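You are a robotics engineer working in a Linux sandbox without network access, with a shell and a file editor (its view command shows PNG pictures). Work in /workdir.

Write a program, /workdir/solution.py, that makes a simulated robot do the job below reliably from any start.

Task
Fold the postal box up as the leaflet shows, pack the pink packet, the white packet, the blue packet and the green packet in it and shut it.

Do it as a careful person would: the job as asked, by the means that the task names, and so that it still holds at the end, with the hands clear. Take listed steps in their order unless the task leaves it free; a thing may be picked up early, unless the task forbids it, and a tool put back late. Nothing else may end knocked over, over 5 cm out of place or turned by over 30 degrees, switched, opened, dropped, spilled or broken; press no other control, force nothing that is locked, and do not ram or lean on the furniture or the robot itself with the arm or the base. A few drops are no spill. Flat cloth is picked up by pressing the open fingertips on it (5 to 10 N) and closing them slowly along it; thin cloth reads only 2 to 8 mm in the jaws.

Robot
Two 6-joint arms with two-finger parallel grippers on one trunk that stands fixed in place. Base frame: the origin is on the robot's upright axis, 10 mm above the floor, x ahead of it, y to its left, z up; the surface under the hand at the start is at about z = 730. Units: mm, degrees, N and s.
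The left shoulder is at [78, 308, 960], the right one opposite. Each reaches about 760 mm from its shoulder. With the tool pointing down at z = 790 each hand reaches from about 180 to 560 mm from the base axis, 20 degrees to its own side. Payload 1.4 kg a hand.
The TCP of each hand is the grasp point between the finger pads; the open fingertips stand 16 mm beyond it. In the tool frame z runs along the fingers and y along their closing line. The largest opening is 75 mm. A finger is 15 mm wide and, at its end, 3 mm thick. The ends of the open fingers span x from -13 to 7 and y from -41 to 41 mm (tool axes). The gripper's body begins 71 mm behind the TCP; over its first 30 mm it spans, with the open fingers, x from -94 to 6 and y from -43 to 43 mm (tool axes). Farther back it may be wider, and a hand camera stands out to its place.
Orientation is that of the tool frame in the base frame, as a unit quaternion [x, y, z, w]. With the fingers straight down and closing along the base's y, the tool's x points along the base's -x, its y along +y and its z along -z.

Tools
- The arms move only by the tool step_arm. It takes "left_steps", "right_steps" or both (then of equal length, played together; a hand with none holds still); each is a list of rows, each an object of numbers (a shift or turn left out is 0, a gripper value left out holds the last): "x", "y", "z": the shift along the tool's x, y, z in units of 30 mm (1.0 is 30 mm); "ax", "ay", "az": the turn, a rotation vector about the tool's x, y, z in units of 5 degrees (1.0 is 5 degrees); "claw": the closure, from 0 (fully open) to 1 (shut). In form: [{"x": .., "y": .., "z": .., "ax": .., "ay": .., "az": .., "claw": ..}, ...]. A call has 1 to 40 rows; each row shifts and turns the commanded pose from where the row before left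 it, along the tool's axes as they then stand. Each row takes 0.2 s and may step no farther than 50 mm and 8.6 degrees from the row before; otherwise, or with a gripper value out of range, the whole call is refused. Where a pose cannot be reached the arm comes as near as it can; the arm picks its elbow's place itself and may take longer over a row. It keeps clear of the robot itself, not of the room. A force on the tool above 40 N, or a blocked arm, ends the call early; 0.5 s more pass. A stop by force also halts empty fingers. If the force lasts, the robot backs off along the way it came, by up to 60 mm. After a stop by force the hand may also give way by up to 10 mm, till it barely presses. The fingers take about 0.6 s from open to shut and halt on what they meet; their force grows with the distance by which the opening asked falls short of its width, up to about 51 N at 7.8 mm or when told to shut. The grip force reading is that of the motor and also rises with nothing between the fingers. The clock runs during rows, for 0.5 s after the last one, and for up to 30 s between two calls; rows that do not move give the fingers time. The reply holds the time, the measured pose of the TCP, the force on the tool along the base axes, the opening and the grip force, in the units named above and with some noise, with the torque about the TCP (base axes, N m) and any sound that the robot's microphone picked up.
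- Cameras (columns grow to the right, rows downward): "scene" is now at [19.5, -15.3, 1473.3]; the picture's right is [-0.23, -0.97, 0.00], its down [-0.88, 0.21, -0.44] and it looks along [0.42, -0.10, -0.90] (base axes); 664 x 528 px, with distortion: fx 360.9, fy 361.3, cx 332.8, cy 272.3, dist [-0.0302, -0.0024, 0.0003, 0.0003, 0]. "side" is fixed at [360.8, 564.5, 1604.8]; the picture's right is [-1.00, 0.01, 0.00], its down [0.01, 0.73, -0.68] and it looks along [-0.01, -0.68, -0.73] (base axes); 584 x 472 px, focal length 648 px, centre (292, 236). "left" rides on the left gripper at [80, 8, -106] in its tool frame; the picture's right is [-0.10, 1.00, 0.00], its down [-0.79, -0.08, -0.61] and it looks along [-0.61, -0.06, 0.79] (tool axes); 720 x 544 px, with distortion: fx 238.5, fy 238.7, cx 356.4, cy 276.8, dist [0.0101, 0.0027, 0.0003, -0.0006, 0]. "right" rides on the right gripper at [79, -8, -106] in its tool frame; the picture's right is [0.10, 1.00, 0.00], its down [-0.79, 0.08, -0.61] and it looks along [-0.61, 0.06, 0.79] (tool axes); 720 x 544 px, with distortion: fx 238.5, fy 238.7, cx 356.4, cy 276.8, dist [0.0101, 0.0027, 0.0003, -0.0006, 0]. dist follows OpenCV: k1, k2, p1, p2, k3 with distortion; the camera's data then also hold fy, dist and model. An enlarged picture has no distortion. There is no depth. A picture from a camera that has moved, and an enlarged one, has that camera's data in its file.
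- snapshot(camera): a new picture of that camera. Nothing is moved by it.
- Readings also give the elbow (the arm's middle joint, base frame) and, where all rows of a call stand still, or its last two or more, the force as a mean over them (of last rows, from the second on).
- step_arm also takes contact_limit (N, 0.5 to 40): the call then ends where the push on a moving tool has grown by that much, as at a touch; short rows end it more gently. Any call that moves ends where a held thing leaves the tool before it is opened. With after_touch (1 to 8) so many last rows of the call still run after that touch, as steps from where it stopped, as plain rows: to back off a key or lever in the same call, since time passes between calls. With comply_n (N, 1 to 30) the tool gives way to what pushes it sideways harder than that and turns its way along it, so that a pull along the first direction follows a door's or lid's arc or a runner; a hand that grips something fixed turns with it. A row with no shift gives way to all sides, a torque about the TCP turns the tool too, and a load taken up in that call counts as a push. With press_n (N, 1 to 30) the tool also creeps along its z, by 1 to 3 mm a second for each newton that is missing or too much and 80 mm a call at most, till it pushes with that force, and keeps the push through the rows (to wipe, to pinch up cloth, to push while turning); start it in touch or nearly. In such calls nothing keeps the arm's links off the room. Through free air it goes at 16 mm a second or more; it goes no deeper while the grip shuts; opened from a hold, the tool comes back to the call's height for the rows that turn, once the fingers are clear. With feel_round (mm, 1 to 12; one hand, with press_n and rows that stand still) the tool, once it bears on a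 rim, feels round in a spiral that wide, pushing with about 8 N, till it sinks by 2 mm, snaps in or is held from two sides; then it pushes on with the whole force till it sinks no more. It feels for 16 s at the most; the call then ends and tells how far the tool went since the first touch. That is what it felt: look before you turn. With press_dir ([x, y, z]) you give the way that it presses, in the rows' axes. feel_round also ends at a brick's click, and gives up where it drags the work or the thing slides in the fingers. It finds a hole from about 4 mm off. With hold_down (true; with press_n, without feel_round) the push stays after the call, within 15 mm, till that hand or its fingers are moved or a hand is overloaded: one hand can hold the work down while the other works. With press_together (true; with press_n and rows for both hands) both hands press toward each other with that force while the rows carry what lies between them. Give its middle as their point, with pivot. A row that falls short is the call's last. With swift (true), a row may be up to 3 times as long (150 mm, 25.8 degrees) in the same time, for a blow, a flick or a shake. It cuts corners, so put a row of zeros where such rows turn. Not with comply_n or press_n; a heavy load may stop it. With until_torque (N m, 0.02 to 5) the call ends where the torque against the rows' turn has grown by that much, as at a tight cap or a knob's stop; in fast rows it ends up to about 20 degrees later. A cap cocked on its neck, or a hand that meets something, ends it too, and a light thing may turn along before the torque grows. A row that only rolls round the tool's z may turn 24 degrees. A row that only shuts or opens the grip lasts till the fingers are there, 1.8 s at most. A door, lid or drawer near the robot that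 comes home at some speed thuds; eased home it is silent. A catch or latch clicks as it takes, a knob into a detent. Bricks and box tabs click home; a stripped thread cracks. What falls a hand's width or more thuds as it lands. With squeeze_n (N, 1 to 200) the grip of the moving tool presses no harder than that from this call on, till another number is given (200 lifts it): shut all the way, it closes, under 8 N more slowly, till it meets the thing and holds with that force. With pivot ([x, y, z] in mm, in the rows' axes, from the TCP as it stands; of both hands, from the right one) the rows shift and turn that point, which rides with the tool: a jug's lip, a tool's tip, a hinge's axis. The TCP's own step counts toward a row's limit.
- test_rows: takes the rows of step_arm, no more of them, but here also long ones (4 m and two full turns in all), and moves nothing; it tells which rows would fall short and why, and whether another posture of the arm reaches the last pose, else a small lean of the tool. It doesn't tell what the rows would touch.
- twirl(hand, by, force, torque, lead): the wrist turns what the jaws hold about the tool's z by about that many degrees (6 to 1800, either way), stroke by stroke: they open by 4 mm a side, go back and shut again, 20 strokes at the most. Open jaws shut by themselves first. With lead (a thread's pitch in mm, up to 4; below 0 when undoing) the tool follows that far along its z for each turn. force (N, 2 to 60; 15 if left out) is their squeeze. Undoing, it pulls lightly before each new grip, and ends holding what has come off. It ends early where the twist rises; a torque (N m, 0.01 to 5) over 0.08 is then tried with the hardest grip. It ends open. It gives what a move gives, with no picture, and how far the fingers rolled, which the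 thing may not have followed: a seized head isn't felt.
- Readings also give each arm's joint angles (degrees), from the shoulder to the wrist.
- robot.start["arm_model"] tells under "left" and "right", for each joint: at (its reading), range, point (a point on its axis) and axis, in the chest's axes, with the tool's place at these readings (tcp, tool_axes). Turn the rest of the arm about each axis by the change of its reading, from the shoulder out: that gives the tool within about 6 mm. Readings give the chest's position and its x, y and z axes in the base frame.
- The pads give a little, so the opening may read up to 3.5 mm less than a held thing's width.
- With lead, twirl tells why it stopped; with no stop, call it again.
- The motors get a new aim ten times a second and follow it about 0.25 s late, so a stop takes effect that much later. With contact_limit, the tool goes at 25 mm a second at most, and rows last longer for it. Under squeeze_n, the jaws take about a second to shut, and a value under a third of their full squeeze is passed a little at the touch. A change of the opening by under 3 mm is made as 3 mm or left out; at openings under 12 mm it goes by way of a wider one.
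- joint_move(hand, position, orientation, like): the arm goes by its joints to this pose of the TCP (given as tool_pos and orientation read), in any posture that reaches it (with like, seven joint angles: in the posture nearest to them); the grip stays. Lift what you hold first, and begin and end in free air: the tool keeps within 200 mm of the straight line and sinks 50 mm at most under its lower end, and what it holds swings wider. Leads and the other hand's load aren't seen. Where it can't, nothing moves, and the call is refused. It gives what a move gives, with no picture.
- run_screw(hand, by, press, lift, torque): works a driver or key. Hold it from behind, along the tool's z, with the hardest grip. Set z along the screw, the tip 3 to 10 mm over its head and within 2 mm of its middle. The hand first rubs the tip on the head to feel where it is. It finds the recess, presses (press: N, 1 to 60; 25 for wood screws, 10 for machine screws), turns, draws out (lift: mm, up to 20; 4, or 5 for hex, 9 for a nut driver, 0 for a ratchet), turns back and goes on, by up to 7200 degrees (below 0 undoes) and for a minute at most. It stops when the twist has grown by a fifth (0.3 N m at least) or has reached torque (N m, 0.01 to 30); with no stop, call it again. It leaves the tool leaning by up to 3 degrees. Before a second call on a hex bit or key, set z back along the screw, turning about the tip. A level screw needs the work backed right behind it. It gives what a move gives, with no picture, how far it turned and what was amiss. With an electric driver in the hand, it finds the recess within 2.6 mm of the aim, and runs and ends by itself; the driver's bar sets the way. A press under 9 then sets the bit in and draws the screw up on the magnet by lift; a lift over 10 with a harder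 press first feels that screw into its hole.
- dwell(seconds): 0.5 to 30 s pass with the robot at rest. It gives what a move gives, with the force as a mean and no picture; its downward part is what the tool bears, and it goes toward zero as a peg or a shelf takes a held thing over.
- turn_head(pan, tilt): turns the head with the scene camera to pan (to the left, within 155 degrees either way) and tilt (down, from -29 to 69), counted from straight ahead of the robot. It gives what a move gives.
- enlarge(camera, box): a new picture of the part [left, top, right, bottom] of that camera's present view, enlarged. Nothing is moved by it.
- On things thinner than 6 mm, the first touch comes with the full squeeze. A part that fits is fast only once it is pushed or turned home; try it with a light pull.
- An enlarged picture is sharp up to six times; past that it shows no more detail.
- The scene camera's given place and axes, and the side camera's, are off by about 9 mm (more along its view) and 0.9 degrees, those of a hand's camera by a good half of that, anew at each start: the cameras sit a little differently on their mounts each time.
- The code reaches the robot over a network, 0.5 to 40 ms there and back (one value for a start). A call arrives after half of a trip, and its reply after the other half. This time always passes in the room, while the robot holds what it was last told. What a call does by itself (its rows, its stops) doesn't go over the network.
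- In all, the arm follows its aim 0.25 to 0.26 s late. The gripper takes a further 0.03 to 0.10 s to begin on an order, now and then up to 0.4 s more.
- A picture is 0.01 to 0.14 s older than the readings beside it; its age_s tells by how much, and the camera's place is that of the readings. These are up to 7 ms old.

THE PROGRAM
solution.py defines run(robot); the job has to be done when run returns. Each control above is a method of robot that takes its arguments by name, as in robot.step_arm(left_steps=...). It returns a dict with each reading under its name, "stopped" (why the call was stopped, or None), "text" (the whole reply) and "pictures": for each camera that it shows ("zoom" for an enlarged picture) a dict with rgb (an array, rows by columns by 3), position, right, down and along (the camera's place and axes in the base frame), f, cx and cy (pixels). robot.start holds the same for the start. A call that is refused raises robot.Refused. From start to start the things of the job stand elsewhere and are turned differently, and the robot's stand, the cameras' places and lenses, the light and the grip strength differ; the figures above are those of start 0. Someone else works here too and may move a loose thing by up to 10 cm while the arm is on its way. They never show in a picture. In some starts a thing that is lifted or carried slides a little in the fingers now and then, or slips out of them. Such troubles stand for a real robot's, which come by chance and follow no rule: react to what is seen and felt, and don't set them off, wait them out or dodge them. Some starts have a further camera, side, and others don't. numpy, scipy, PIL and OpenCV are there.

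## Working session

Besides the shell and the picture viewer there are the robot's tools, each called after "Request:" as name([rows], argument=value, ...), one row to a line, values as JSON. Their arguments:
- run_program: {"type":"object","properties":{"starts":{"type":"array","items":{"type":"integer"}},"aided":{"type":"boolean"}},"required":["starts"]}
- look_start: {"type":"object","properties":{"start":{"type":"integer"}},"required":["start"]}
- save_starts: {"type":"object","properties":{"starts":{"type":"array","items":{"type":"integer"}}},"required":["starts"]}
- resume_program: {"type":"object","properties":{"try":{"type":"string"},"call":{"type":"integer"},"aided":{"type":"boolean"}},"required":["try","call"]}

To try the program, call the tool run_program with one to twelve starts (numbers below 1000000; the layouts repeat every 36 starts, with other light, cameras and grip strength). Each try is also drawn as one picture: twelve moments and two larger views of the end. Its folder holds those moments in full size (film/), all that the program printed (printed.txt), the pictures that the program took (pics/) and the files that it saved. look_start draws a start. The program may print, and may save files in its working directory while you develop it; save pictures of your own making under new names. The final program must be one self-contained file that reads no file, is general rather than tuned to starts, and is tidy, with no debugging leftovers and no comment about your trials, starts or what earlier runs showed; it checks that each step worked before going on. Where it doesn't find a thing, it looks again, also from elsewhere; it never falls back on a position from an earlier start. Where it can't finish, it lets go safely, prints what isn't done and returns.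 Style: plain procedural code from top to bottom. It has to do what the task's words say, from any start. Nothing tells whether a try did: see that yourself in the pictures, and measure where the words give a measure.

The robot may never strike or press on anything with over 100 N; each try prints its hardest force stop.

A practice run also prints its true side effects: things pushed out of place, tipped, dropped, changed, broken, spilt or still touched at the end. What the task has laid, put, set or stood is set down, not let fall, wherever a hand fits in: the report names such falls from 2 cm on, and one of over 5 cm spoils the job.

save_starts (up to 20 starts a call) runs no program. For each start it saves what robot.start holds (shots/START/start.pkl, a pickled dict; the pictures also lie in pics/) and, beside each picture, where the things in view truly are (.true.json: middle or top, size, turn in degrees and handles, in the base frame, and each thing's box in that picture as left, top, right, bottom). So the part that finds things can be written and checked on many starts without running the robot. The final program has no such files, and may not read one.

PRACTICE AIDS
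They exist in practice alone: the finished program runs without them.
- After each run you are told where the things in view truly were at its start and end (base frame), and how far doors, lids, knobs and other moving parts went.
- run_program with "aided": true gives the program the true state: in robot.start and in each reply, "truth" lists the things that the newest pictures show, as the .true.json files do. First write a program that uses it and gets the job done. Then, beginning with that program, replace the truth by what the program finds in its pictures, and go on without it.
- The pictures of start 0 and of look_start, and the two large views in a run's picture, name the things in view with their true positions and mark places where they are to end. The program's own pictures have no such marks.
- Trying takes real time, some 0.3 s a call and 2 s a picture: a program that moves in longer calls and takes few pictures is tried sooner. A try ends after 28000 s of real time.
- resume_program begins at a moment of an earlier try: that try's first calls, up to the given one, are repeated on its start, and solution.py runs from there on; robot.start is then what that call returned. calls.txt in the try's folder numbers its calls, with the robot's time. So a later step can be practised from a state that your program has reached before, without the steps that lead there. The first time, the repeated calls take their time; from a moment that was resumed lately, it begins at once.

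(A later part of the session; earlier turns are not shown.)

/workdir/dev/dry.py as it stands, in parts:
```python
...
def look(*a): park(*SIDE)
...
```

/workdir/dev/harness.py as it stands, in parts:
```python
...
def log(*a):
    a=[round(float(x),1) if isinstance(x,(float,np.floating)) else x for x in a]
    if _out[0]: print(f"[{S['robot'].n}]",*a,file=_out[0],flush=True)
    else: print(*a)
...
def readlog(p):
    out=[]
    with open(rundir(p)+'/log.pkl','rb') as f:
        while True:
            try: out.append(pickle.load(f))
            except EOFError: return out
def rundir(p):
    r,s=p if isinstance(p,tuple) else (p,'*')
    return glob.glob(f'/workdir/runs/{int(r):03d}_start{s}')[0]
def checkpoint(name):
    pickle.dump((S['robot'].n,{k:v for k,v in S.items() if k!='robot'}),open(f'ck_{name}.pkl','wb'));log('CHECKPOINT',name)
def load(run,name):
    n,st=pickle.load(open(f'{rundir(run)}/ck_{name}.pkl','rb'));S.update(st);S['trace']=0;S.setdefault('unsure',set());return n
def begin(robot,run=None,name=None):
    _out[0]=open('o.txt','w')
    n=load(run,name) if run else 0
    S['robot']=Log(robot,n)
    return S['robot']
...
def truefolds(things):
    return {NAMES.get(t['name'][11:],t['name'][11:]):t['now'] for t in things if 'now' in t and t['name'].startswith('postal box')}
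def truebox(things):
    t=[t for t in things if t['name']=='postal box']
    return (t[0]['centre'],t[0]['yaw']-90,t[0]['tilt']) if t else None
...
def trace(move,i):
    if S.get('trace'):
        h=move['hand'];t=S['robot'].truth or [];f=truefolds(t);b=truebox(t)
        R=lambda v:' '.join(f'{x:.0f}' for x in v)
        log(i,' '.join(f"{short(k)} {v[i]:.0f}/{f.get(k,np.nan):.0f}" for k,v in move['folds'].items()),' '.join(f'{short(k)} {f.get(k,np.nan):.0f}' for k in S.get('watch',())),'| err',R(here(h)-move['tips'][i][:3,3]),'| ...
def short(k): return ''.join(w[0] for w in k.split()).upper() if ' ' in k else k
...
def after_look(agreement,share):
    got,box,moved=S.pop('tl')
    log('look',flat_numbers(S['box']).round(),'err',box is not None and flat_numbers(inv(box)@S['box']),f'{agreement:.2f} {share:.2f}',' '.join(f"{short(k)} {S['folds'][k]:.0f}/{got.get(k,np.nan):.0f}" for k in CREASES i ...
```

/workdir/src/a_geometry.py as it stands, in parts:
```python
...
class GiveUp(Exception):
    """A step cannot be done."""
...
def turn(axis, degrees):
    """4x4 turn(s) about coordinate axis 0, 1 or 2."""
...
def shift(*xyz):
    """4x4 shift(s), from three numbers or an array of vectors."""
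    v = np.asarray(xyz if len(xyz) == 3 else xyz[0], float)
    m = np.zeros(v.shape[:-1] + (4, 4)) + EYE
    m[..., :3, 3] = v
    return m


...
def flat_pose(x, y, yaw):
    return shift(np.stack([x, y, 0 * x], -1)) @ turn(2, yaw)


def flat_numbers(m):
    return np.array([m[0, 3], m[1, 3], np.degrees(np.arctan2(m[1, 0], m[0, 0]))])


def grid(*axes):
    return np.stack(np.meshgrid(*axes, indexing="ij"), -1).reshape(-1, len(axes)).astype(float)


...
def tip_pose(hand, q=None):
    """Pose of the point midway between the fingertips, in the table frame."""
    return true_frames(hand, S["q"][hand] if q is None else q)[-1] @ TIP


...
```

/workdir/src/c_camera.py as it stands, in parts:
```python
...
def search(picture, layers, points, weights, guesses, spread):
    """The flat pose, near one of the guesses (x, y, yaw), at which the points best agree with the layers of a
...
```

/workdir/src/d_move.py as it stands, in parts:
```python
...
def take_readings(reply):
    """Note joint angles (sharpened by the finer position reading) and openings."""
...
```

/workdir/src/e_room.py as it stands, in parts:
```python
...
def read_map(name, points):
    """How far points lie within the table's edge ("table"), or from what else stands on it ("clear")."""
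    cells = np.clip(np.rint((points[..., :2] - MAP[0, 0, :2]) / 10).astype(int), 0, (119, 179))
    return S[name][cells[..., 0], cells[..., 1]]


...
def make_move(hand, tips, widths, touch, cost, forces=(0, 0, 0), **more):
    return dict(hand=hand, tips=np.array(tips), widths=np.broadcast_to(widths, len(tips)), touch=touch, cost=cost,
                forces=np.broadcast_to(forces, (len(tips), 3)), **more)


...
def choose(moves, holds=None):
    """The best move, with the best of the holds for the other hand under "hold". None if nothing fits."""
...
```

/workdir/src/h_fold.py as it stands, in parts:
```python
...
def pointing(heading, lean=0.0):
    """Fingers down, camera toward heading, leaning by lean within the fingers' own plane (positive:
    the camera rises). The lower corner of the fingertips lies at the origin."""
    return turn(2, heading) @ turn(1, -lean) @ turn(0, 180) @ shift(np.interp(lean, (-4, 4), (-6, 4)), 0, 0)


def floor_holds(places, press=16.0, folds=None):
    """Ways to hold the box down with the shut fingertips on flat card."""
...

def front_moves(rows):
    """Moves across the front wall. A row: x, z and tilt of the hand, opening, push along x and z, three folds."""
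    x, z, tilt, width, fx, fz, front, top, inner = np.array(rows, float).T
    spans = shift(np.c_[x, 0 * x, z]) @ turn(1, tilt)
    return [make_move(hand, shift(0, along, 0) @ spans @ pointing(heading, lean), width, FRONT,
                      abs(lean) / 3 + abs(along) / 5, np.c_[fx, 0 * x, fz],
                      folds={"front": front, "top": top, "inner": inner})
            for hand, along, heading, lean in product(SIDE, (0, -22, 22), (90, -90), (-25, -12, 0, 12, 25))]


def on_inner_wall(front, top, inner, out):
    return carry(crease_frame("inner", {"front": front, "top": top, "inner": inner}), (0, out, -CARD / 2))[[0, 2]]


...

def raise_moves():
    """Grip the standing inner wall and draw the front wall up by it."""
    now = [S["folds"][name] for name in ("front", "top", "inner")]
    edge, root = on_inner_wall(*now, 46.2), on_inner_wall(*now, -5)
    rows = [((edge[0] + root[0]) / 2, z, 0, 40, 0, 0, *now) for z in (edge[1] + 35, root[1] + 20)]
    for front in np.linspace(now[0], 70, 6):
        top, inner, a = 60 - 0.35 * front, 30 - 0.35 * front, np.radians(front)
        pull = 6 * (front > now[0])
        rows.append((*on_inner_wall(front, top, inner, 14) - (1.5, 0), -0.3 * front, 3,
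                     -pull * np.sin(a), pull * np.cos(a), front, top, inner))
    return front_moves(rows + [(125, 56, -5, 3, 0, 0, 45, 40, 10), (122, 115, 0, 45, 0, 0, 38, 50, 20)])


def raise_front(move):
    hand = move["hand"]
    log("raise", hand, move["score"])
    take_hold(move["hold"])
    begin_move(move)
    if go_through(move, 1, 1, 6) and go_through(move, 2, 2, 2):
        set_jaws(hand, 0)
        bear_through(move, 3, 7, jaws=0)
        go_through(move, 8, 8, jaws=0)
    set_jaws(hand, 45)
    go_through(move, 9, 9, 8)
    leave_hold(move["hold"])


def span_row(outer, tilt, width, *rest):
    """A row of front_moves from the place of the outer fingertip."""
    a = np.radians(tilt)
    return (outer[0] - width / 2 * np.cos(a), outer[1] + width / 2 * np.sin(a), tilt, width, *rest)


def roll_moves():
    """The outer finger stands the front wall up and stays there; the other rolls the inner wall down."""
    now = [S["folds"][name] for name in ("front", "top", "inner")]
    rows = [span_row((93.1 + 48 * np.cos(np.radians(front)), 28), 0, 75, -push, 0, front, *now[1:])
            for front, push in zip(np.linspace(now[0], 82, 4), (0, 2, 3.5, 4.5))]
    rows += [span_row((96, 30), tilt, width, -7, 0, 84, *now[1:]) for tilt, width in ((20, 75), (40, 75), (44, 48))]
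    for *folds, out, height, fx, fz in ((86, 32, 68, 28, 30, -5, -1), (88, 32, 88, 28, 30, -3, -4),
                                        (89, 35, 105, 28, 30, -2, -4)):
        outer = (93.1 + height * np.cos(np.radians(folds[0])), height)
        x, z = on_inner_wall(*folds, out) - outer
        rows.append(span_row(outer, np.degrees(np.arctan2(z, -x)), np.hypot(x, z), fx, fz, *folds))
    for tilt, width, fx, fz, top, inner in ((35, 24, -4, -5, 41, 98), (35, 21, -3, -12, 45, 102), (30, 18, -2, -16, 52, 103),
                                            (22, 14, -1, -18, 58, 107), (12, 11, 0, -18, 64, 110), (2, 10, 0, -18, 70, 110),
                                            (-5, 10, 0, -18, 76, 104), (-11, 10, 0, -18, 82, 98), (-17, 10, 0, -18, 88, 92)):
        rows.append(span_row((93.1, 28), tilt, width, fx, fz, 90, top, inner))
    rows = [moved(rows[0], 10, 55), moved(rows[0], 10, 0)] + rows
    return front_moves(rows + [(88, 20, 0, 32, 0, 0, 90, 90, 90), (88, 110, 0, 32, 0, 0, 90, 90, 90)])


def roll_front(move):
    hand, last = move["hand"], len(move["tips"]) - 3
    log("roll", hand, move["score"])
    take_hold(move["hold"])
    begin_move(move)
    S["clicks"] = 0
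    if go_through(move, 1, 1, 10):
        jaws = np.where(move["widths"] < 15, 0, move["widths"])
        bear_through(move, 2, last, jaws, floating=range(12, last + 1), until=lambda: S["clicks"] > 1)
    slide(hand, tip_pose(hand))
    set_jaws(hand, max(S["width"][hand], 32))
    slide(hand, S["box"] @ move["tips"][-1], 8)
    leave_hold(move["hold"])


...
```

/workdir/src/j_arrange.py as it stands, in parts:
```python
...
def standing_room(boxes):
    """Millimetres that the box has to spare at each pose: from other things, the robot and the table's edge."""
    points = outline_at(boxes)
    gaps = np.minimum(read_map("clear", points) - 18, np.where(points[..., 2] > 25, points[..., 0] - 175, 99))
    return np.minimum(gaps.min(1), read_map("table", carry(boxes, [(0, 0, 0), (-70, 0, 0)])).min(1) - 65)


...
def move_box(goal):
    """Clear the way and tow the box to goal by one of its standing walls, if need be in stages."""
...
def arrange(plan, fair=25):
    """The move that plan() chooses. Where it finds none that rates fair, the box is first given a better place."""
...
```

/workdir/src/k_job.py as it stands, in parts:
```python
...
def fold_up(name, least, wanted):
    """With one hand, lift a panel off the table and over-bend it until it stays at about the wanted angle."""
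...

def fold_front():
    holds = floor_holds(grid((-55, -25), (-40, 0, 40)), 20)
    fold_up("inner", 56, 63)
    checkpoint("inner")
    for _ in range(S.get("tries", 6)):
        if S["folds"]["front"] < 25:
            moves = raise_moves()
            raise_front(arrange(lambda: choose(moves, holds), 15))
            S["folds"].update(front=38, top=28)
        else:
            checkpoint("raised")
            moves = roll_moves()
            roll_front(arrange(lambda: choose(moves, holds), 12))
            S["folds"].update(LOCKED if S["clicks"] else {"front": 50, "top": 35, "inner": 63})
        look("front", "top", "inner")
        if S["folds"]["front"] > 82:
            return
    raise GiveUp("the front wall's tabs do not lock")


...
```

```bash
cd /workdir; cat > dev/tr.py <<'E'
# trace calls of a run offline: tr.py run start calrun hand fold a-b [a-b..]
exec(open('/workdir/dev/harness.py').read())
run,start,cal=map(int,sys.argv[1:4]);h,names=sys.argv[4],sys.argv[5].split(',');spans=[tuple(map(int,a.split('-'))) for a in sys.argv[6:]]
load((cal,start),'cal')
L=readlog((run,start));looks={}
f=open(rundir((run,start))+'/looks.pkl','rb')
while 1:
    try: l=pickle.load(f);looks[l['n']]=l['truebox']
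    except EOFError: break
R=lambda v:' '.join(f'{x:.0f}' for x in v)
for n,c,kw,r in L:
    if looks.get(n) is not None: S['box']=looks[n]
    if any(a<=n<=b for a,b in spans) and c=='step_arm' and h+'_steps' in kw:
        take_readings(r);T=inv(S['box'])@tip_pose(h);f=truefolds(r['truth']);b=truebox(r['truth']);w=S['width'][h]
        print(n,R((T@[0,w/2,0,1])[:3]),'/',R((T@[0,-w/2,0,1])[:3]) if w>4 else '','| z',R(100*T[:3,2]),'| w',R([w,r[h+'_finger_force']]),'| F',R(S['box'][:3,:3].T@r[h+'_ft_force']),'|',R([f.get(k,np.nan) for k in names]),'| box',R(flat_numbers(inv(S['box'])@S['T']@flat_pose(*b[0][:2],b[1]))) if b else '',b and b[2] or '','STOP' if r['stopped'] else '','CLICK' if 'click' in r['text'] else '')
E
python3 dev/tr.py 68 25 66 right 'left side' 100-111;python3 dev/tr.py 68 25 66 left 'left side' 177-191; python3 dev/tr.py 68 25 66 right 'right side' 233-241;  python3 dev/tr.py 68 25 66 right 'right side,left side' 487-501
```

```text
100 -21 -90 3 / -22 -165 0 | z 14 3 -99 | w 75 1 | F -0 0 18 | 19 | box -0 0 0   
101 -20 -94 3 / -21 -150 2 | z 14 2 -99 | w 56 8 | F 3 -6 20 | 21 | box 0 -1 0   
102 -21 -98 3 / -22 -146 2 | z 14 1 -99 | w 47 12 | F -3 -5 18 | 22 | box -0 0 0   
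103 -21 -101 3 / -22 -145 5 | z 14 -5 -99 | w 44 16 | F -5 -4 18 | 26 | box -0 0 0   
104 -21 -88 2 / -21 -130 7 | z 13 -10 -99 | w 42 16 | F 4 -9 18 | 30 | box -1 14 0   
105 -21 -87 2 / -21 -127 13 | z 13 -25 -96 | w 42 16 | F 2 -5 19 | 39 | box -1 14 0   
106 -20 -86 3 / -20 -125 20 | z 13 -40 -91 | w 42 16 | F -1 -5 19 | 48 | box -1 14 0   
107 -21 -85 2 / -21 -120 25 | z 13 -54 -83 | w 42 16 | F 3 -4 19 | 58 | box -1 14 0   
108 -21 -85 2 / -21 -114 29 | z 12 -68 -72 | w 40 13 | F 0 -3 22 | 69 | box -1 14 0   
109 -20 -92 6 / -20 -161 8 | z 13 -2 -99 | w 69 0 | F -0 -1 1 | 31 | box -0 16 0  STOP 
110 -20 -92 6 / -20 -161 8 | z 13 -2 -99 | w 69 0 | F 2 -2 2 | 31 | box -0 16 0   
111 -22 -91 53 / -23 -160 53 | z 13 -0 -99 | w 69 0 | F -4 4 -1 | 31 | box -0 16 0   
177 2 -57 68 / 2 -128 93 | z 1 -33 -94 | w 75 0 | F 2 7 1 | 78 | box 0 0 0   
178 2 -51 12 / 2 -123 35 | z 1 -30 -95 | w 75 0 | F 0 0 1 | 78 | box 0 0 0   
179 2 -51 5 / 1 -122 29 | z 1 -32 -95 | w 75 0 | F 2 4 4 | 78 | box 0 1 0   
180 4 -49 3 / 3 -120 25 | z 2 -31 -95 | w 74 0 | F 1 0 16 | 78 | box 0 1 0   
181 3 -47 2 / 1 -118 23 | z 2 -29 -96 | w 74 0 | F 1 -1 18 | 78 | box 0 1 0   
182 3 -43 1 / 2 -111 31 | z 1 -40 -91 | w 74 0 | F 1 -5 16 | 82 | box 0 1 0   
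183 4 -45 0 / 3 -104 29 | z 2 -44 -90 | w 66 0 | F 1 -6 15 | 92 | box 0 1 0   
184 4 -45 0 / 3 -97 27 | z 1 -47 -89 | w 59 0 | F 0 -6 15 | 102 | box 0 1 0   
185 4 -45 0 / 3 -92 26 | z 1 -49 -87 | w 54 0 | F -0 -6 14 | 109 | box 0 1 0   
186 4 -45 -0 / 3 -85 22 | z 2 -49 -87 | w 45 0 | F -1 -6 14 | 119 | box 0 1 0   
187 4 -46 -0 / 3 -83 19 | z 2 -47 -88 | w 42 0 | F 1 1 18 | 123 | box 0 1 0   
188 4 -47 0 / 3 -80 16 | z 2 -43 -90 | w 36 1 | F 1 1 18 | 135 | box 0 1 0   
189 4 -52 0 / 3 -81 12 | z 2 -37 -93 | w 32 4 | F 0 -1 16 | 138 | box 0 1 0   
190 5 -59 2 / 4 -87 10 | z 3 -28 -96 | w 29 4 | F -0 -0 15 | 137 | box 0 1 0   
191 4 -56 2 / 4 -125 23 | z 3 -28 -96 | w 71 0 | F 2 4 18 | 80 | box 0 6 1   
233 -19 169 3 / -20 94 5 | z 13 -4 -99 | w 75 0 | F -2 -0 6 | 0 | box 0 0 0   
234 -21 171 -1 / -22 96 2 | z 12 -3 -99 | w 75 0 | F -1 -1 24 | 0 | box 0 0 0   
235 -22 155 -1 / -23 99 1 | z 13 -4 -99 | w 56 12 | F 3 3 24 | 0 | box 1 3 0   
236 -22 147 -1 / -22 105 0 | z 13 -3 -99 | w 42 26 | F 1 8 24 | 2 | box -1 -1 -1   
237 -22 146 2 / -22 103 1 | z 13 2 -99 | w 42 26 | F 2 11 22 | 5 | box 0 -1 -1   
238 -22 129 3 / -22 89 1 | z 13 6 -99 | w 40 23 | F 3 8 24 | 6 | box 2 -18 0   
239 -22 127 10 / -22 88 2 | z 13 21 -97 | w 40 23 | F 2 7 24 | 15 | box 1 -19 0   
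240 -19 129 16 / -19 94 7 | z 14 24 -96 | w 36 0 | F 0 2 2 | -0 | box 1 -17 0  STOP 
241 -20 161 0 / -22 94 1 | z 12 -1 -99 | w 68 0 | F -3 0 26 | -0 | box 1 -19 0   
487 1 -95 86 / 1 -129 74 | z 57 27 -77 | w 36 0 | F 5 -4 2 | nan 70 | box -0 0 0   
488 0 -97 31 / -0 -131 18 | z 57 27 -77 | w 36 0 | F 2 -1 2 | nan 70 | box -0 0 0   
489 -1 -112 19 /  | z 57 27 -77 | w 2 28 | F -0 0 1 | nan 70 | box -1 2 0   
490 -113 -36 46 /  | z 71 1 -70 | w 3 27 | F 4 -6 -1 | nan 77 | box -89 68 -11 10  
491 -115 -35 50 /  | z 73 -1 -69 | w 3 28 | F 6 -9 -2 | nan 78 | box -90 68 -11 12  
492 -132 9 41 / -140 -25 30 | z 66 7 -74 | w 36 1 | F 3 -4 1 | 64 91 | box -81 74 -9   
493 -132 6 97 / -141 -28 87 | z 66 6 -75 | w 36 0 | F 0 1 -4 | 64 81 | box -76 81 -8   
494 -535 -183 312 / -571 -186 312 | z 2 -23 -97 | w 36 0 | F 2 -0 -3 | nan nan | box -76 81 -8   
496 4 -92 81 / 3 -128 75 | z 9 16 -98 | w 36 0 | F -12 2 -1 | 64 80 | box -0 0 -0   
497 3 -93 29 / 2 -128 23 | z 8 16 -98 | w 36 0 | F -5 1 3 | 64 80 | box -0 0 -0   
498 0 -109 21 /  | z 8 16 -98 | w 2 28 | F -7 2 -0 | 64 80 | box -0 0 -0   
499 -14 -110 39 /  | z 26 6 -96 | w 2 29 | F 11 -7 2 | 64 86 | box -5 -6 -2 11  
500 -43 -72 34 / -46 -108 29 | z 16 11 -98 | w 36 0 | F 1 -1 -0 | 64 90 | box 1 -2 -1   
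501 -44 -73 88 / -48 -108 84 | z 16 11 -98 | w 36 0 | F -1 0 -2 | 64 80 | box 4 3 -0   
```

```bash
cd /workdir; cat dev/mont.py; ls runs/068_start25/pics | tr '\n' ' ' | cut -c1-600; python3 dev/mont.py last zoom 18:24 3 480
```

```text
import sys,glob,cv2,numpy as np
run=sys.argv[1];pat=sys.argv[2] if len(sys.argv)>2 else '*';sel=sys.argv[3] if len(sys.argv)>3 else ':'
cols=int(sys.argv[4]) if len(sys.argv)>4 else 3;W=int(sys.argv[5]) if len(sys.argv)>5 else 500
crop=eval(sys.argv[6]) if len(sys.argv)>6 else None
d=sorted(glob.glob('/workdir/runs/*'),key=lambda x:int(x.split('/')[-1].split('_')[0]))[-1] if run=='last' else glob.glob(f'/workdir/runs/{run}*')[0] if '_' in run else glob.glob(f'/workdir/runs/{int(run):03d}_*')[0]
f=sorted(sum([glob.glob(f'{d}/pics/*{p}.png')+glob.glob(f'{d}/*_{p}.jpg') for p in pat.split(',')],[]),key=lambda x:(int(x.split('/')[-1].split('_')[0]),x))
f=eval(f'f[{sel}]') if ':' in sel else [f[int(i)] for i in sel.split(',')]
ims=[]
for x in f:
    im=cv2.imread(x)
    if crop and not 'zoom' in x: im=im[crop[1]:crop[3],crop[0]:crop[2]]
    im=cv2.resize(im,(W,int(W*.79)),interpolation=cv2.INTER_AREA if im.shape[1]>W else cv2.INTER_CUBIC);im=(255*(im/255.)**.65).astype('u1')
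    cv2.putText(im,x.split('/')[-1][:-4],(4,16),0,.5,(0,255,255),1);ims.append(im)
while len(ims)%cols: ims.append(ims[0]*0)
cv2.imwrite('/workdir/dev/a.png',np.vstack([np.hstack(ims[i:i+cols]) for i in range(0,len(ims),cols)]));print(d,len(f))
118_zoom.json 118_zoom.png 141_zoom.json 141_zoom.png 164_zoom.json 164_zoom.png 186_zoom.json 186_zoom.png 208_zoom.json 208_zoom.png 230_zoom.json 230_zoom.png 231_scene.json 231_scene.png 243_scene.json 243_scene.png 244_scene.json 244_scene.png 256_scene.json 256_scene.png 257_scene.json 257_scene.png 267_zoom.json 267_zoom.png 286_zoom.json 286_zoom.png 305_zoom.json 305_zoom.png 325_zoom.json 325_zoom.png 347_zoom.json 347_zoom.png 368_zoom.json 368_zoom.png 391_zoom.json 391_zoom.png 392_scene.json 392_scene.png 401_zoom.json 401_zoom.png 428_zoom.json 428_zoom.png 452_zoom.json 452_zoo
/workdir/runs/068_start25 6
```

View /workdir/dev/a.png

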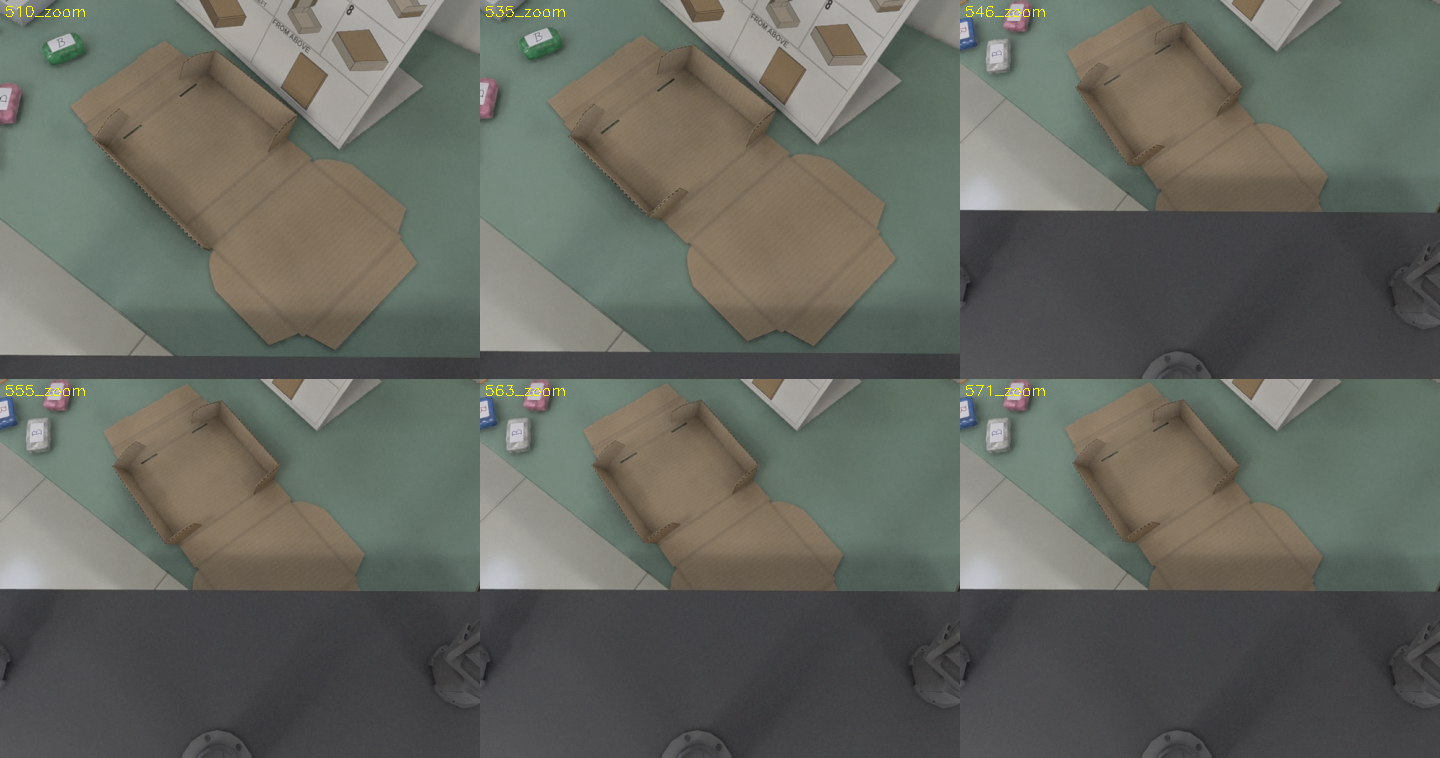

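```bash
cd /workdir; cat > dev/ed.py <<'E'
# tiny edit helper: from ed import *; rep('h', old, new)
import glob
def path(k): return glob.glob(f'/workdir/src/{k}_*.py')[0] if len(k)==1 else k
def rep(k,a,b):
    p=path(k);s=open(p).read();assert s.count(a)==1,(s.count(a),a);open(p,'w').write(s.replace(a,b))
def put(k,name,text):
    "replace top-level def name (or append)"
    import re
    p=path(k);s=open(p).read();m=re.search(r'^def '+name+r'\(.*?(?=^\S|\Z)',s,re.S|re.M) if name else None
    text=text.strip('\n')
    if m: s=s[:m.start()]+(text+'\n\n\n' if text else '')+s[m.end():]
    else: assert not name,name;s=s.rstrip('\n')+'\n\n\n'+text
    open(p,'w').write(s.rstrip('\n')+'\n')
E
cd dev; python3 - <<'E'
from ed import *
rep('j','''    gaps = np.minimum(read_map("clear", points) - 18, np.where(points[..., 2] > 25, points[..., 0] - 175, 99))
''','''    from_trunk = np.where(points[..., 2] > 25, points[..., 0] - 175, np.abs(points[..., :2]).max(-1) - 95)
    gaps = np.minimum(read_map("clear", points) - 18, from_trunk)
''')
E
cd ..; cat > solution.py <<'E'
exec(open('/workdir/dev/harness.py').read())
def run(robot):
    robot=begin(robot,68,'inner')
    try:
        S['tries']=2;S['trace']=1;S['watch']=('left side','right side','left front ear','right front ear')
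        fold_front();checkpoint('front')
    except GiveUp as e: log('GIVEUP',e)
E
```

```text
(no output)
```

Request:
resume_program(try="068_start25", call=611, aided=true)

```text
start 25: the program ran to its end; ended at 1327 s after 74 calls; force stops 2, the hardest at 40 N; side effects: none; picture: runs/069_start25/film.png
truly, at the start (base frame, mm): postal box middle [399.0, -1.0, 736.0], turned 151.0 degrees; packet middle [579.0, 335.0, 748.0], turned -2.0 degrees; postal box inside top [398.0, -2.0, 738.0], turned 151.0 degrees; packet middle [517.0, 255.0, 744.0], turned 3.0 degrees; packet middle [587.0, 162.0, 745.0], turned -153.0 degrees; packet middle [694.0, 255.0, 749.0], turned -61.0 degrees; postal box back wall middle [344.0, -103.0, 736.0], turned to -0.0 degrees (shut 90.0, open 0.0); postal box right back ear middle [229.0, -40.0, 736.0], turned to 0.0 degrees (shut 90.0, open 0.0); postal box lid middle [291.0, -200.0, 736.0], turned to 0.0 degrees (shut 90.0, open 0.0); postal box right side middle [284.0, 61.0, 736.0], turned to 0.0 degrees (shut 90.0, open 0.0); postal box right lid wing middle [183.0, -145.0, 736.0], turned to 0.0 degrees (shut 90.0, open 0.0); postal box left back ear middle [459.0, -164.0, 736.0], turned to 0.0 degrees (shut 90.0, open 0.0); postal box left side middle [514.0, -63.0, 736.0], turned to 0.0 degrees (shut 90.0, open 0.0); postal box right front ear middle [340.0, 165.0, 736.0], turned to -0.0 degrees (shut 90.0, open 0.0); postal box left lid wing middle [395.0, -260.0, 736.0], turned to 0.0 degrees (shut 90.0, open 0.0); postal box front wall middle [454.0, 101.0, 736.0], turned to -0.0 degrees (shut 90.0, open 0.0)
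truly, at the end (base frame, mm): postal box middle [357.0, 70.0, 736.0], turned 169.0 degrees; packet middle [579.0, 335.0, 748.0], turned -2.0 degrees; postal box inside top [356.0, 68.0, 738.0], turned 169.0 degrees; packet middle [483.0, 356.0, 744.0], turned 10.0 degrees; packet middle [535.0, 438.0, 745.0], turned -161.0 degrees; packet middle [694.0, 255.0, 749.0], turned -61.0 degrees; plywood divider middle [93.0, -647.0, 793.0], turned -127.0 degrees; plywood divider middle [71.0, -677.0, 793.0], turned -127.0 degrees; plywood divider middle [48.0, -708.0, 793.0], turned -127.0 degrees; postal box lid flap middle [293.0, -257.0, 736.0], turned to 0.2 degrees (shut 90.0, open 0.0); plywood divider middle [25.0, -738.0, 793.0], turned -127.0 degrees; divider holder middle [48.0, -708.0, 747.0], turned -127.0 degrees; postal box inner wall middle [380.0, 189.0, 796.0], turned to 66.3 degrees (shut 90.0, open 0.0); postal box wall top middle [381.0, 196.0, 772.0], turned to 1.5 degrees (shut 90.0, open 0.0); postal box right front ear middle [293.0, 176.0, 765.0], turned to 81.7 degrees (shut 90.0, open 0.0)
truly, parts that move: postal box back wall turns from 90 (shut) to 0 (open) degrees: -0 at the start, -0.7 to 11.2 on the way, 0 at the end; postal box right back ear turns from 90 (shut) to 0 (open) degrees: 0 at the start, -6.8 to 160.8 on the way, 85.2 at the end; postal box lid turns from 90 (shut) to 0 (open) degrees: 0 at the start, -0.1 to 0.5 on the way, -0 at the end; postal box right side turns from 90 (shut) to 0 (open) degrees: 0 at the start, 0 to 139 on the way, 78.6 at the end; postal box right lid wing turns from 90 (shut) to 0 (open) degrees: 0 at the start, 0 to 0.1 on the way, 0 at the end; postal box left back ear turns from 90 (shut) to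 0 (open) degrees: 0 at the start, -7 to 155 on the way, 82.2 at the end; postal box left side turns from 90 (shut) to 0 (open) degrees: 0 at the start, 0 to 137.8 on the way, 80.3 at the end; postal box right front ear turns from 90 (shut) to 0 (open) degrees: -0 at the start, -6.7 to 153.8 on the way, 81.7 at the end
```

```bash
cd /workdir; dev/o 150 | sed 's/front //;s/top //;s/inner //;s/[LR]S //g;s/[LR]FE //g'
```

```text
/workdir/runs/069_start25
[611] CHECKPOINT inner
[611] place [350.  70.  78.] 40.8 8 overhang -10.0
[612] tow [395.1  40.9  34.4] ('right', array([350.,  70.,  78.]), 53) []
[620] look [348.  76.  78.] err [ 0.4 -0.4 -0.4] 0.88 0.71 
[620] raise left 48.3
[631] 3 14/20 55/4 25/70 80 64 81 81 | err 2 2 5 | F -2 -1 6 w 2 54 | box -2 -10 0 0
[633] 4 28/28 50/4 20/66 80 64 81 81 | err 3 3 1 | F -4 -1 7 w 2 54 | box -1 -9 0 0
[634] 5 42/45 45/2 15/56 80 64 81 81 | err 1 2 3 | F -4 -1 1 w 2 54 | box -1 -9 0 0
[635] 6 56/57 40/2 10/49 80 64 81 81 | err 1 2 2 | F -5 -1 -0 w 2 54 | box -1 -9 0 0
[637] 7 70/71 36/0 6/40 78 64 85 81 | err -0 2 2 | F -6 -1 -2 w 2 54 | box -1 -9 0 0
[638] 7 70/71 36/0 6/40 78 64 85 81 | err -0 2 2 | F -5 -2 -5 w 2 54 | box -1 -9 0 0
[646] look [348.  77.  78.] err [ 0.3 -1.1 -0.1] 0.89 0.70 35/35 2/2 62/62
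[646] CHECKPOINT raised
[646] roll left 25.2
[654] 2 35/36 2/2 62/62 78 64 82 81 | err 4 -0 0 | F -1 0 1 w 75 0 | box -2 -10 0 0
[655] 3 51/46 2/2 62/62 78 64 82 81 | err 6 0 3 | F -5 -1 -4 w 75 0 | box -2 -10 0 0
[657] 4 66/71 2/1 62/62 78 64 84 81 | err -4 -1 0 | F -5 -0 -7 w 75 0 | box -2 -10 0 0
[658] 5 82/84 2/1 62/61 78 65 88 93 | err -4 -0 -0 | F -5 -0 -3 w 75 0 | box -2 -10 0 0
[660] 6 84/82 2/1 62/61 78 65 87 88 | err -1 0 -5 | F -6 1 5 w 75 0 | box -2 -10 0 0
[661] 7 84/82 2/1 62/61 78 65 87 88 | err -0 0 -2 | F -4 1 5 w 75 0 | box -2 -10 0 0
[662] 8 84/56 2/0 62/95 78 66 82 83 | err 7 1 -3 | F -7 -0 6 w 49 12 | box -5 -10 1 0
[663] 9 86/57 32/-7 68/105 78 67 82 88 | err 6 1 -1 | F -9 -1 -2 w 47 52 | box -5 -10 1 0
[665] 10 88/69 32/-7 88/106 77 70 88 107 | err -1 1 3 | F -6 -0 -4 w 46 50 | box -5 -10 1 0
[666] 11 89/77 35/-6 105/108 81 78 100 124 | err -8 1 4 | F -3 -1 -6 w 45 44 | box -5 -10 1 0
[667] 12 90/52 41/-3 98/110 80 79 82 83 | err 5 1 1 | F -9 -2 -8 w 45 53 | box -5 -10 1 0
[668] 13 90/52 45/-2 102/111 80 79 82 82 | err 5 1 1 | F -11 -4 -17 w 45 52 | box -5 -10 1 0
[669] 14 90/55 52/-2 103/111 81 80 86 88 | err 3 1 2 | F -10 -3 -24 w 45 51 | box -5 -10 1 0
[670] 15 90/62 58/-2 107/113 82 82 96 98 | err -2 2 2 | F -6 -2 -24 w 44 50 | box -5 -10 1 0
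[672] 16 90/64 64/3 110/117 91 91 100 102 | err -4 2 -1 | F -4 -2 -26 w 43 45 | box -6 -10 1 0
[673] 17 90/70 70/4 110/115 92 92 105 107 | err -7 1 -2 | F -1 -1 -23 w 44 48 | box -6 -10 1 0
[674] 18 90/76 76/4 104/114 92 92 105 108 | err -8 2 -3 | F 1 -2 -20 w 45 52 | box -6 -10 1 0
[675] 19 90/77 82/4 98/113 92 92 105 108 | err -6 1 -5 | F 1 -2 -15 w 45 53 | box -6 -10 1 0
[676] 20 90/78 88/4 92/113 91 92 104 108 | err -3 1 -6 | F 1 -2 -14 w 45 53 | box -6 -10 1 0
[677] 20 90/79 88/4 92/113 91 92 102 108 | err -2 0 -6 | F 1 -2 -13 w 45 53 | box -6 -10 1 0
[685] look [348.  74.  79.] err [-0.1 -0.6 -0.5] 0.87 0.59 44/44 2/2 66/66
[685] GIVEUP the wall's tabs do not lock
```

```bash
cd /workdir; sed -i "s/inv(S\['box'\])@flat_pose(\*b\[0\]/inv(S['box'])@S['T']@flat_pose(*b[0]/g" dev/harness.py; python3 - <<'E'
exec(open('/workdir/dev/harness.py').read())
last=None
for n,c,k,r in readlog((68,25)):
    f=truefolds(r.get('truth') or [])
    if n>519 and 'inner' in f:
        v=tuple(round(f.get(x,-99)) for x in ('front','top','inner'))
        if v!=last: print(n,*v,end=' | ');last=v
E
ls runs | tr '\n' ' ' | sed 's/_start/:/g' | cut -c1-700; echo; grep -h "^\[" runs/038_start25/o.txt | cut -c1-120 | tail -22; grep -h "^\[" runs/039_start25/o.txt | cut -c1-120 | head -14
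```

```text
521 0 0 0 | 526 0 0 1 | 527 0 0 4 | 528 0 0 9 | 529 0 2 15 | 530 0 2 25 | 531 0 3 34 | 532 0 2 45 | 533 0 0 16 | 543 0 0 17 | 544 0 0 18 | 545 0 0 23 | 546 0 0 28 | 547 0 1 36 | 548 0 3 44 | 549 0 4 52 | 550 0 3 64 | 551 0 0 28 | 562 0 0 33 | 563 0 9 57 | 564 0 12 64 | 565 0 1 31 | 578 0 2 38 | 579 0 5 45 | 580 0 8 53 | 581 0 10 58 | 582 0 12 68 | 583 0 12 78 | 584 0 11 88 | 585 0 11 98 | 586 0 10 111 | 587 0 1 56 | 598 0 2 59 | 599 0 3 68 | 600 0 4 72 | 601 0 5 82 | 602 0 6 89 | 603 0 7 97 | 604 0 8 106 | 605 0 9 113 | 606 0 10 118 | 607 0 1 63 | 003:20 004:20 005:20 006:25 007:25 008:25 009:25 010:25 011:25 012:25 013:25 014:25 015:25 016:25 017:25 018:25 019:25 020:25 021:25 022:25 023:25 024:25 025:25 026:25 027:25 028:25 029:25 030:25 031:25 032:25 033:25 034:25 035:25 036:25 037:25 038:25 039:25 040:25 041:25 042:25 043:25 044:25 045:25 046:25 047:25 048:25 049:25 050:25 051:25 052:25 053:25 054:25 055:25 056:25 057:25 058:25 059:25 060:25 061:25 062:25 063:25 064:24 064:25 064:32 065:24 066:25 067:25 068:25 069:25 

[496] 7 front 84/87 top 32/28 inner 63/60 LS 80 RS 78 LFE 89 RFE 95 | err 1 0 -4 | F -5 -1 3 w 75 2 | box 5 -2 0 0
[497] 8 front 84/91 top 32/27 inner 63/60 LS 80 RS 79 LFE 94 RFE 96 | err -0 -0 -2 | F -5 -1 3 w 48 2 | box 5 -2 0 0
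[498] 9 front 86/92 top 32/27 inner 68/64 LS 80 RS 80 LFE 97 RFE 97 | err 1 -0 2 | F -5 -0 -2 w 40 1 | box 5 -2 -1 0
[499] STOPPED stopped in row 1 (left hand): the held thing left the tool; the commanded pose is now the measured one
[501] 10 front 88/87 top 32/30 inner 88/80 LS 81 RS 81 LFE 89 RFE 89 | err 7 -1 5 | F -5 0 -10 w 33 1 | box 1 -2 -1 0
[502] 11 front 89/88 top 35/28 inner 105/88 LS 82 RS 82 LFE 89 RFE 89 | err 3 -1 12 | F -3 0 -12 w 25 3 | box 1 -2 -1 0
[503] STOPPED stopped in row 1 (left hand): the held thing left the tool; the commanded pose is now the measured one
[504] 11 front 89/91 top 35/33 inner 105/88 LS 83 RS 83 LFE 93 RFE 93 | err -2 0 9 | F -3 -0 -13 w 25 2 | box 0 -1 0 0
[504] CHECKPOINT hooked
[506] STOPPED stopped in row 4 (left hand): the held thing left the tool; the commanded pose is now the measured one
[507] 12 front 90/88 top 40/41 inner 105/96 LS 85 RS 85 LFE 89 RFE 89 | err -6 -1 1 | F -2 0 -4 w 24 4 | box -7 -3 0 0
[508] 13 front 90/88 top 50/43 inner 95/102 LS 86 RS 86 LFE 89 RFE 89 | err -5 -0 -0 | F -1 -0 -10 w 21 8 | box -7 -3 0 
[509] 14 front 90/88 top 60/50 inner 88/100 LS 86 RS 86 LFE 89 RFE 89 | err -5 -0 -0 | F -1 -0 -19 w 20 20 | box -7 -3 0
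[510] 15 front 90/89 top 70/53 inner 85/103 LS 87 RS 87 LFE 89 RFE 89 | err -4 -0 1 | F 1 0 -20 w 17 21 | box -7 -3 0 0
[511] 16 front 90/89 top 80/57 inner 82/106 LS 87 RS 87 LFE 90 RFE 90 | err -3 -1 3 | F 2 -0 -20 w 15 20 | box -7 -3 0 0
[513] 17 front 90/89 top 90/62 inner 78/109 LS 88 RS 88 LFE 90 RFE 90 | err -5 -1 4 | F 3 -0 -20 w 12 54 | box -7 -3 0 0
[514] 18 front 90/90 top 90/69 inner 85/110 LS 88 RS 88 LFE 90 RFE 90 | err -6 -1 3 | F 4 -0 -20 w 10 53 | box -7 -3 1 1
[515] 19 front 90/90 top 90/72 inner 90/108 LS 88 RS 88 LFE 90 RFE 90 | err -7 -1 3 | F 5 1 -20 w 9 53 | box -6 -3 1 1
[516] 19 front 90/90 top 90/72 inner 90/108 LS 88 RS 88 LFE 90 RFE 90 | err -5 -1 4 | F 7 -0 -19 w 9 52 | box -5 -4 1 1
[518]  ([386.0, -6.0, 737.0], 62.0, 1) front 90 top 72 inner 108 back -1 RS 88 RFE 90 RBE -3 LS 88 LFE 90 LBE 84
[521]  ([386.0, -5.0, 736.0], 62.0, 0) front 52 top 35 inner 63 RS 79 RFE 81 RBE -3 LS 81 LFE 83 LBE 84
[526] CHECKPOINT front
[506] STOPPED stopped in row 3 (left hand): the held thing left the tool; the commanded pose is now the measured one
[518]  ([387.0, -7.0, 738.0], 63.0, 1) front 90 top 68 inner 112 back -2 RS 88 RFE 90 RBE -3 LS 88 LFE 90 LBE 84
[521]  left tip [91.7 30.  18.5] want [88.  49.  12.3] dq [-0.3 -1.4 -0.  -3.1  1.2  0.4] F [ 2.6 -2.5  0.6] 9.1 9.9
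[522]  ([379.0, 3.0, 736.0], 66.0, 0) front 90 top 63 inner 116 RS 88 RFE 90 RBE -3 LS 88 LFE 90 LBE 84
[528]  ([319.0, 28.0, 736.0], 67.0, 0) front 90 top 63 inner 117 RS 88 RFE 90 RBE -3 LS 88 LFE 90 LBE 84
[528] CHECKPOINT pinched
[529] [30.5 54.8 80.1 62.6 86.5  6.4]
[529] 0 left tip [88.8 15.1 18.3] want [88.  13.9 13. ] dq [ 0.1 -0.2 -0.7  1.5  0.4 -0.2] F [1.  7.5 2.8] 9.1 9.3
[530]  ([318.0, 28.0, 736.0], 68.0, 0) front 90 top 63 inner 117 RS 88 RFE 90 RBE -3 LS 88 LFE 90 LBE 84
[531] [30.3 60.2 71.7 70.6 85.9  5.9]
[531] 0 left tip [89.  15.3 18.5] want [88.  13.8 13.4] dq [ 0.1 -0.1 -0.6  1.5  0.5 -0.1] F [ 1.5 10.   5.2] 9.0 9.4
[532]  ([318.0, 28.0, 736.0], 68.0, 0) front 90 top 63 inner 117 RS 88 RFE 90 RBE -3 LS 88 LFE 90 LBE 84
[533] [30.2 63.8 66.2 75.6 85.6  5.6]
[533] 0 left tip [88.8 14.7 18.7] want [88.  13.8 13.6] dq [ 0.1  0.2 -1.2  1.9  0.4 -0.2] F [1.3 9.5 4.1] 9.0 9.4
```

```bash
cd /workdir/dev; python3 - <<'E'
from ed import *
for n in ('front_moves','moved','raise_moves','raise_front','span_row'): put('h',n,'')
put('h','roll_moves','''
def roll_rows():
    """The way of the inner fingertip as the front wall is stood up and the inner wall rolled down behind it.
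    A row: x and z of that fingertip, outward tilt of the hand, opening, push along x and z, and the three folds."""
    now = np.array([S["folds"][name] for name in ("front", "top", "inner")])
    rows, tilt = [], 0
    if now[1] + now[2] < 76:
        # While the strip on top is still stiff, the inner finger can draw the front wall up by the inner wall.
        for share, front in zip((0, 0.35, 0.7, *[1] * 7), now[0] + np.r_[0, 2, 4, np.linspace(6, 88 - now[0], 7)]):
            folds, a = (front, *now[1:] + share * ((12, 86) - now[1:])), np.radians(front)
            tip = on_inner_wall(*folds, 46) + (4, -13) if sum(folds) < 96 else on_inner_wall(*folds, 33) + (3 * np.cos(a), 0)
            rows.append((*tip, 0, 42, -5.5 * share * np.cos(a), -5.5 * share * np.sin(a), *folds))
    else:
        # Otherwise the outer finger pushes it up, and the hand tilts to bring the other one over the inner wall.
        for front, tilt, width in zip([*np.linspace(now[0], 88, 4), 88], (10, 20, 30, 32, 32), (75, 75, 75, 75, 48)):
            tip = 93.1 + 48 * np.cos(np.radians(front)) + 0.42j * front - width * np.exp(-1j * np.radians(tilt))
            rows.append((tip.real, tip.imag, tilt, width, (now[0] - front) / 8, 0, front, *now[1:]))
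    for top, out, gap, lean, down in ((20, 33, 5, 0.6 * tilt, 6), (38, 34, 2, 0.5 * tilt, 7), (56, 35, 0, 0.3 * tilt, 7), (70, 35, 0, 0, 7),
                                      (80, 35, 0, 0, 8), (85, 35, 0, 0, 12), (85, 35, 0, 0, 19), (85, 35, 0, -6, 19), (85, 35, 0, -12, 19)):
        x, z = on_inner_wall(90, top, 95, out)
        rows.append((x, z, lean, (93.1 + gap * (tilt == 0) - x) / np.cos(np.radians(lean)), -1 - 4 * (lean > 0), -down, 90, top, 95))
    return rows


def roll_moves():
    rows = roll_rows()
    before = [(rows[0][0] + 10, rows[0][1] + up, *rows[0][2:]) for up in (55, 0)]
    x, z, tilt, width, fx, fz, front, top, inner = np.array(before + rows + [(72, z, 0, 32, 0, 0, 90, 90, 90) for z in (20, 110)]).T
    spans = shift(np.c_[x, 0 * x, z]) @ turn(1, tilt) @ shift(np.outer(width, (0.5, 0, 0)))
    return [make_move(hand, shift(0, along, 0) @ spans @ pointing(heading, lean), width, FRONT,
                      abs(lean) / 3 + abs(along) / 5, np.c_[fx, 0 * x, fz], folds={"front": front, "top": top, "inner": inner})
            for hand, along, heading, lean in product(SIDE, (0, -22, 22), (90, -90), (-25, -12, 0, 12, 25))]
''')
rep('h','floating=range(12, last + 1)','floating=range(last - 4, last + 1)')
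rep('h','np.where(move["widths"] < 15, 0, move["widths"])','np.where(move["widths"] < 11, 0, move["widths"])')
put('k','fold_front','''
def fold_front():
    holds = floor_holds(grid((-55, -25), (-40, 0, 40)), 18)
    fold_up("inner", 45, 54)
    for _ in range(S.get("tries", 5)):
        moves = roll_moves()
        roll_front(arrange(lambda: choose(moves, holds)))
        S["folds"].update(LOCKED if S["clicks"] else {"front": 48, "top": 38, "inner": 55})
        look("front", "top", "inner")
        if S["folds"]["front"] > 82:
            return
    raise GiveUp("the front wall's tabs do not lock")
''')
rep('harness.py',"    got,box,moved=S.pop('tl')\n","    got,box,moved=S.pop('tl')\n    pickle.dump((S['robot'].n,{k:v for k,v in S.items() if k!='robot'}),open(f'ck_{S[\"robot\"].n}.pkl','wb'))\n")
E
cd ..; cat > solution.py <<'E'
exec(open('/workdir/dev/harness.py').read())
def run(robot):
    robot=begin(robot,68,'inner');robot.n=569;S['folds']['inner']=31
    if robot.start['truth']: take_readings(robot.start)
    try:
        fold_up('inner',45,54);move_box(flat_pose(400,40,72))
        S['tries']=2;S['trace']=1;S['watch']=('left side','right side','left front ear','right front ear')
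        fold_front();checkpoint('front')
    except GiveUp as e: log('GIVEUP',e)
E
python3 dev/dry.py 300; df -h /workdir | tail -1
```

```text
 0 | box  None
[655] 15 front 90/nan top 85/nan inner 95/nan LS nan RS nan LFE nan RFE nan | err 0 0 0 | F -1 0 -19 w 2 0 | box  None
[656] 15 front 90/nan top 85/nan inner 95/nan LS nan RS nan LFE nan RFE nan | err 0 0 0 | F -1 0 -19 w 2 0 | box  None
[663] GIVEUP the front wall's tabs do not lock
 dry time 2.3
/dev/vda        252G  6.8G   75G   9% /
```

Request:
resume_program(try="068_start25", call=569, aided=true)

```text
start 25: the program ran to its end; ended at 1298 s after 106 calls; force stops 2, the hardest at 40 N; side effects: none; picture: runs/070_start25/film.png
truly, at the start (base frame, mm): postal box middle [399.0, -1.0, 736.0], turned 151.0 degrees; packet middle [579.0, 335.0, 748.0], turned -2.0 degrees; postal box inside top [398.0, -2.0, 738.0], turned 151.0 degrees; packet middle [517.0, 255.0, 744.0], turned 3.0 degrees; packet middle [587.0, 162.0, 745.0], turned -153.0 degrees; packet middle [694.0, 255.0, 749.0], turned -61.0 degrees; postal box back wall middle [344.0, -103.0, 736.0], turned to -0.0 degrees (shut 90.0, open 0.0); postal box right back ear middle [229.0, -40.0, 736.0], turned to 0.0 degrees (shut 90.0, open 0.0); postal box lid middle [291.0, -200.0, 736.0], turned to 0.0 degrees (shut 90.0, open 0.0); postal box right side middle [284.0, 61.0, 736.0], turned to 0.0 degrees (shut 90.0, open 0.0); postal box right lid wing middle [183.0, -145.0, 736.0], turned to 0.0 degrees (shut 90.0, open 0.0); postal box left back ear middle [459.0, -164.0, 736.0], turned to 0.0 degrees (shut 90.0, open 0.0); postal box left side middle [514.0, -63.0, 736.0], turned to 0.0 degrees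 (shut 90.0, open 0.0); postal box right front ear middle [340.0, 165.0, 736.0], turned to -0.0 degrees (shut 90.0, open 0.0); postal box left lid wing middle [395.0, -260.0, 736.0], turned to 0.0 degrees (shut 90.0, open 0.0); postal box front wall middle [454.0, 101.0, 736.0], turned to -0.0 degrees (shut 90.0, open 0.0)
truly, at the end (base frame, mm): postal box middle [411.0, 42.0, 736.0], turned 162.0 degrees; packet middle [579.0, 335.0, 748.0], turned -2.0 degrees; postal box inside top [411.0, 41.0, 738.0], turned 162.0 degrees; packet middle [483.0, 356.0, 744.0], turned 10.0 degrees; packet middle [535.0, 438.0, 745.0], turned -161.0 degrees; packet middle [694.0, 255.0, 749.0], turned -61.0 degrees; plywood divider middle [93.0, -647.0, 793.0], turned -127.0 degrees; plywood divider middle [71.0, -677.0, 793.0], turned -127.0 degrees; postal box lid flap middle [309.0, -274.0, 736.0], turned to 0.2 degrees (shut 90.0, open 0.0); plywood divider middle [48.0, -708.0, 793.0], turned -127.0 degrees; plywood divider middle [25.0, -738.0, 793.0], turned -127.0 degrees; divider holder middle [48.0, -708.0, 747.0], turned -127.0 degrees
truly, parts that move: postal box back wall turns from 90 (shut) to 0 (open) degrees: -0 at the start, -0.7 to 11.2 on the way, 0 at the end; postal box right back ear turns from 90 (shut) to 0 (open) degrees: 0 at the start, -6.8 to 160.8 on the way, 85.3 at the end; postal box lid turns from 90 (shut) to 0 (open) degrees: 0 at the start, -0.1 to 0.5 on the way, -0 at the end; postal box right side turns from 90 (shut) to 0 (open) degrees: 0 at the start, 0 to 139 on the way, 64.5 at the end; postal box right lid wing turns from 90 (shut) to 0 (open) degrees: 0 at the start, 0 to 0.1 on the way, 0.1 at the end; postal box left back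 ear turns from 90 (shut) to 0 (open) degrees: 0 at the start, -7 to 155 on the way, 82.2 at the end; postal box left side turns from 90 (shut) to 0 (open) degrees: 0 at the start, 0 to 137.8 on the way, 79 at the end; postal box right front ear turns from 90 (shut) to 0 (open) degrees: -0 at the start, -6.7 to 153.8 on the way, 80.7 at the end
```

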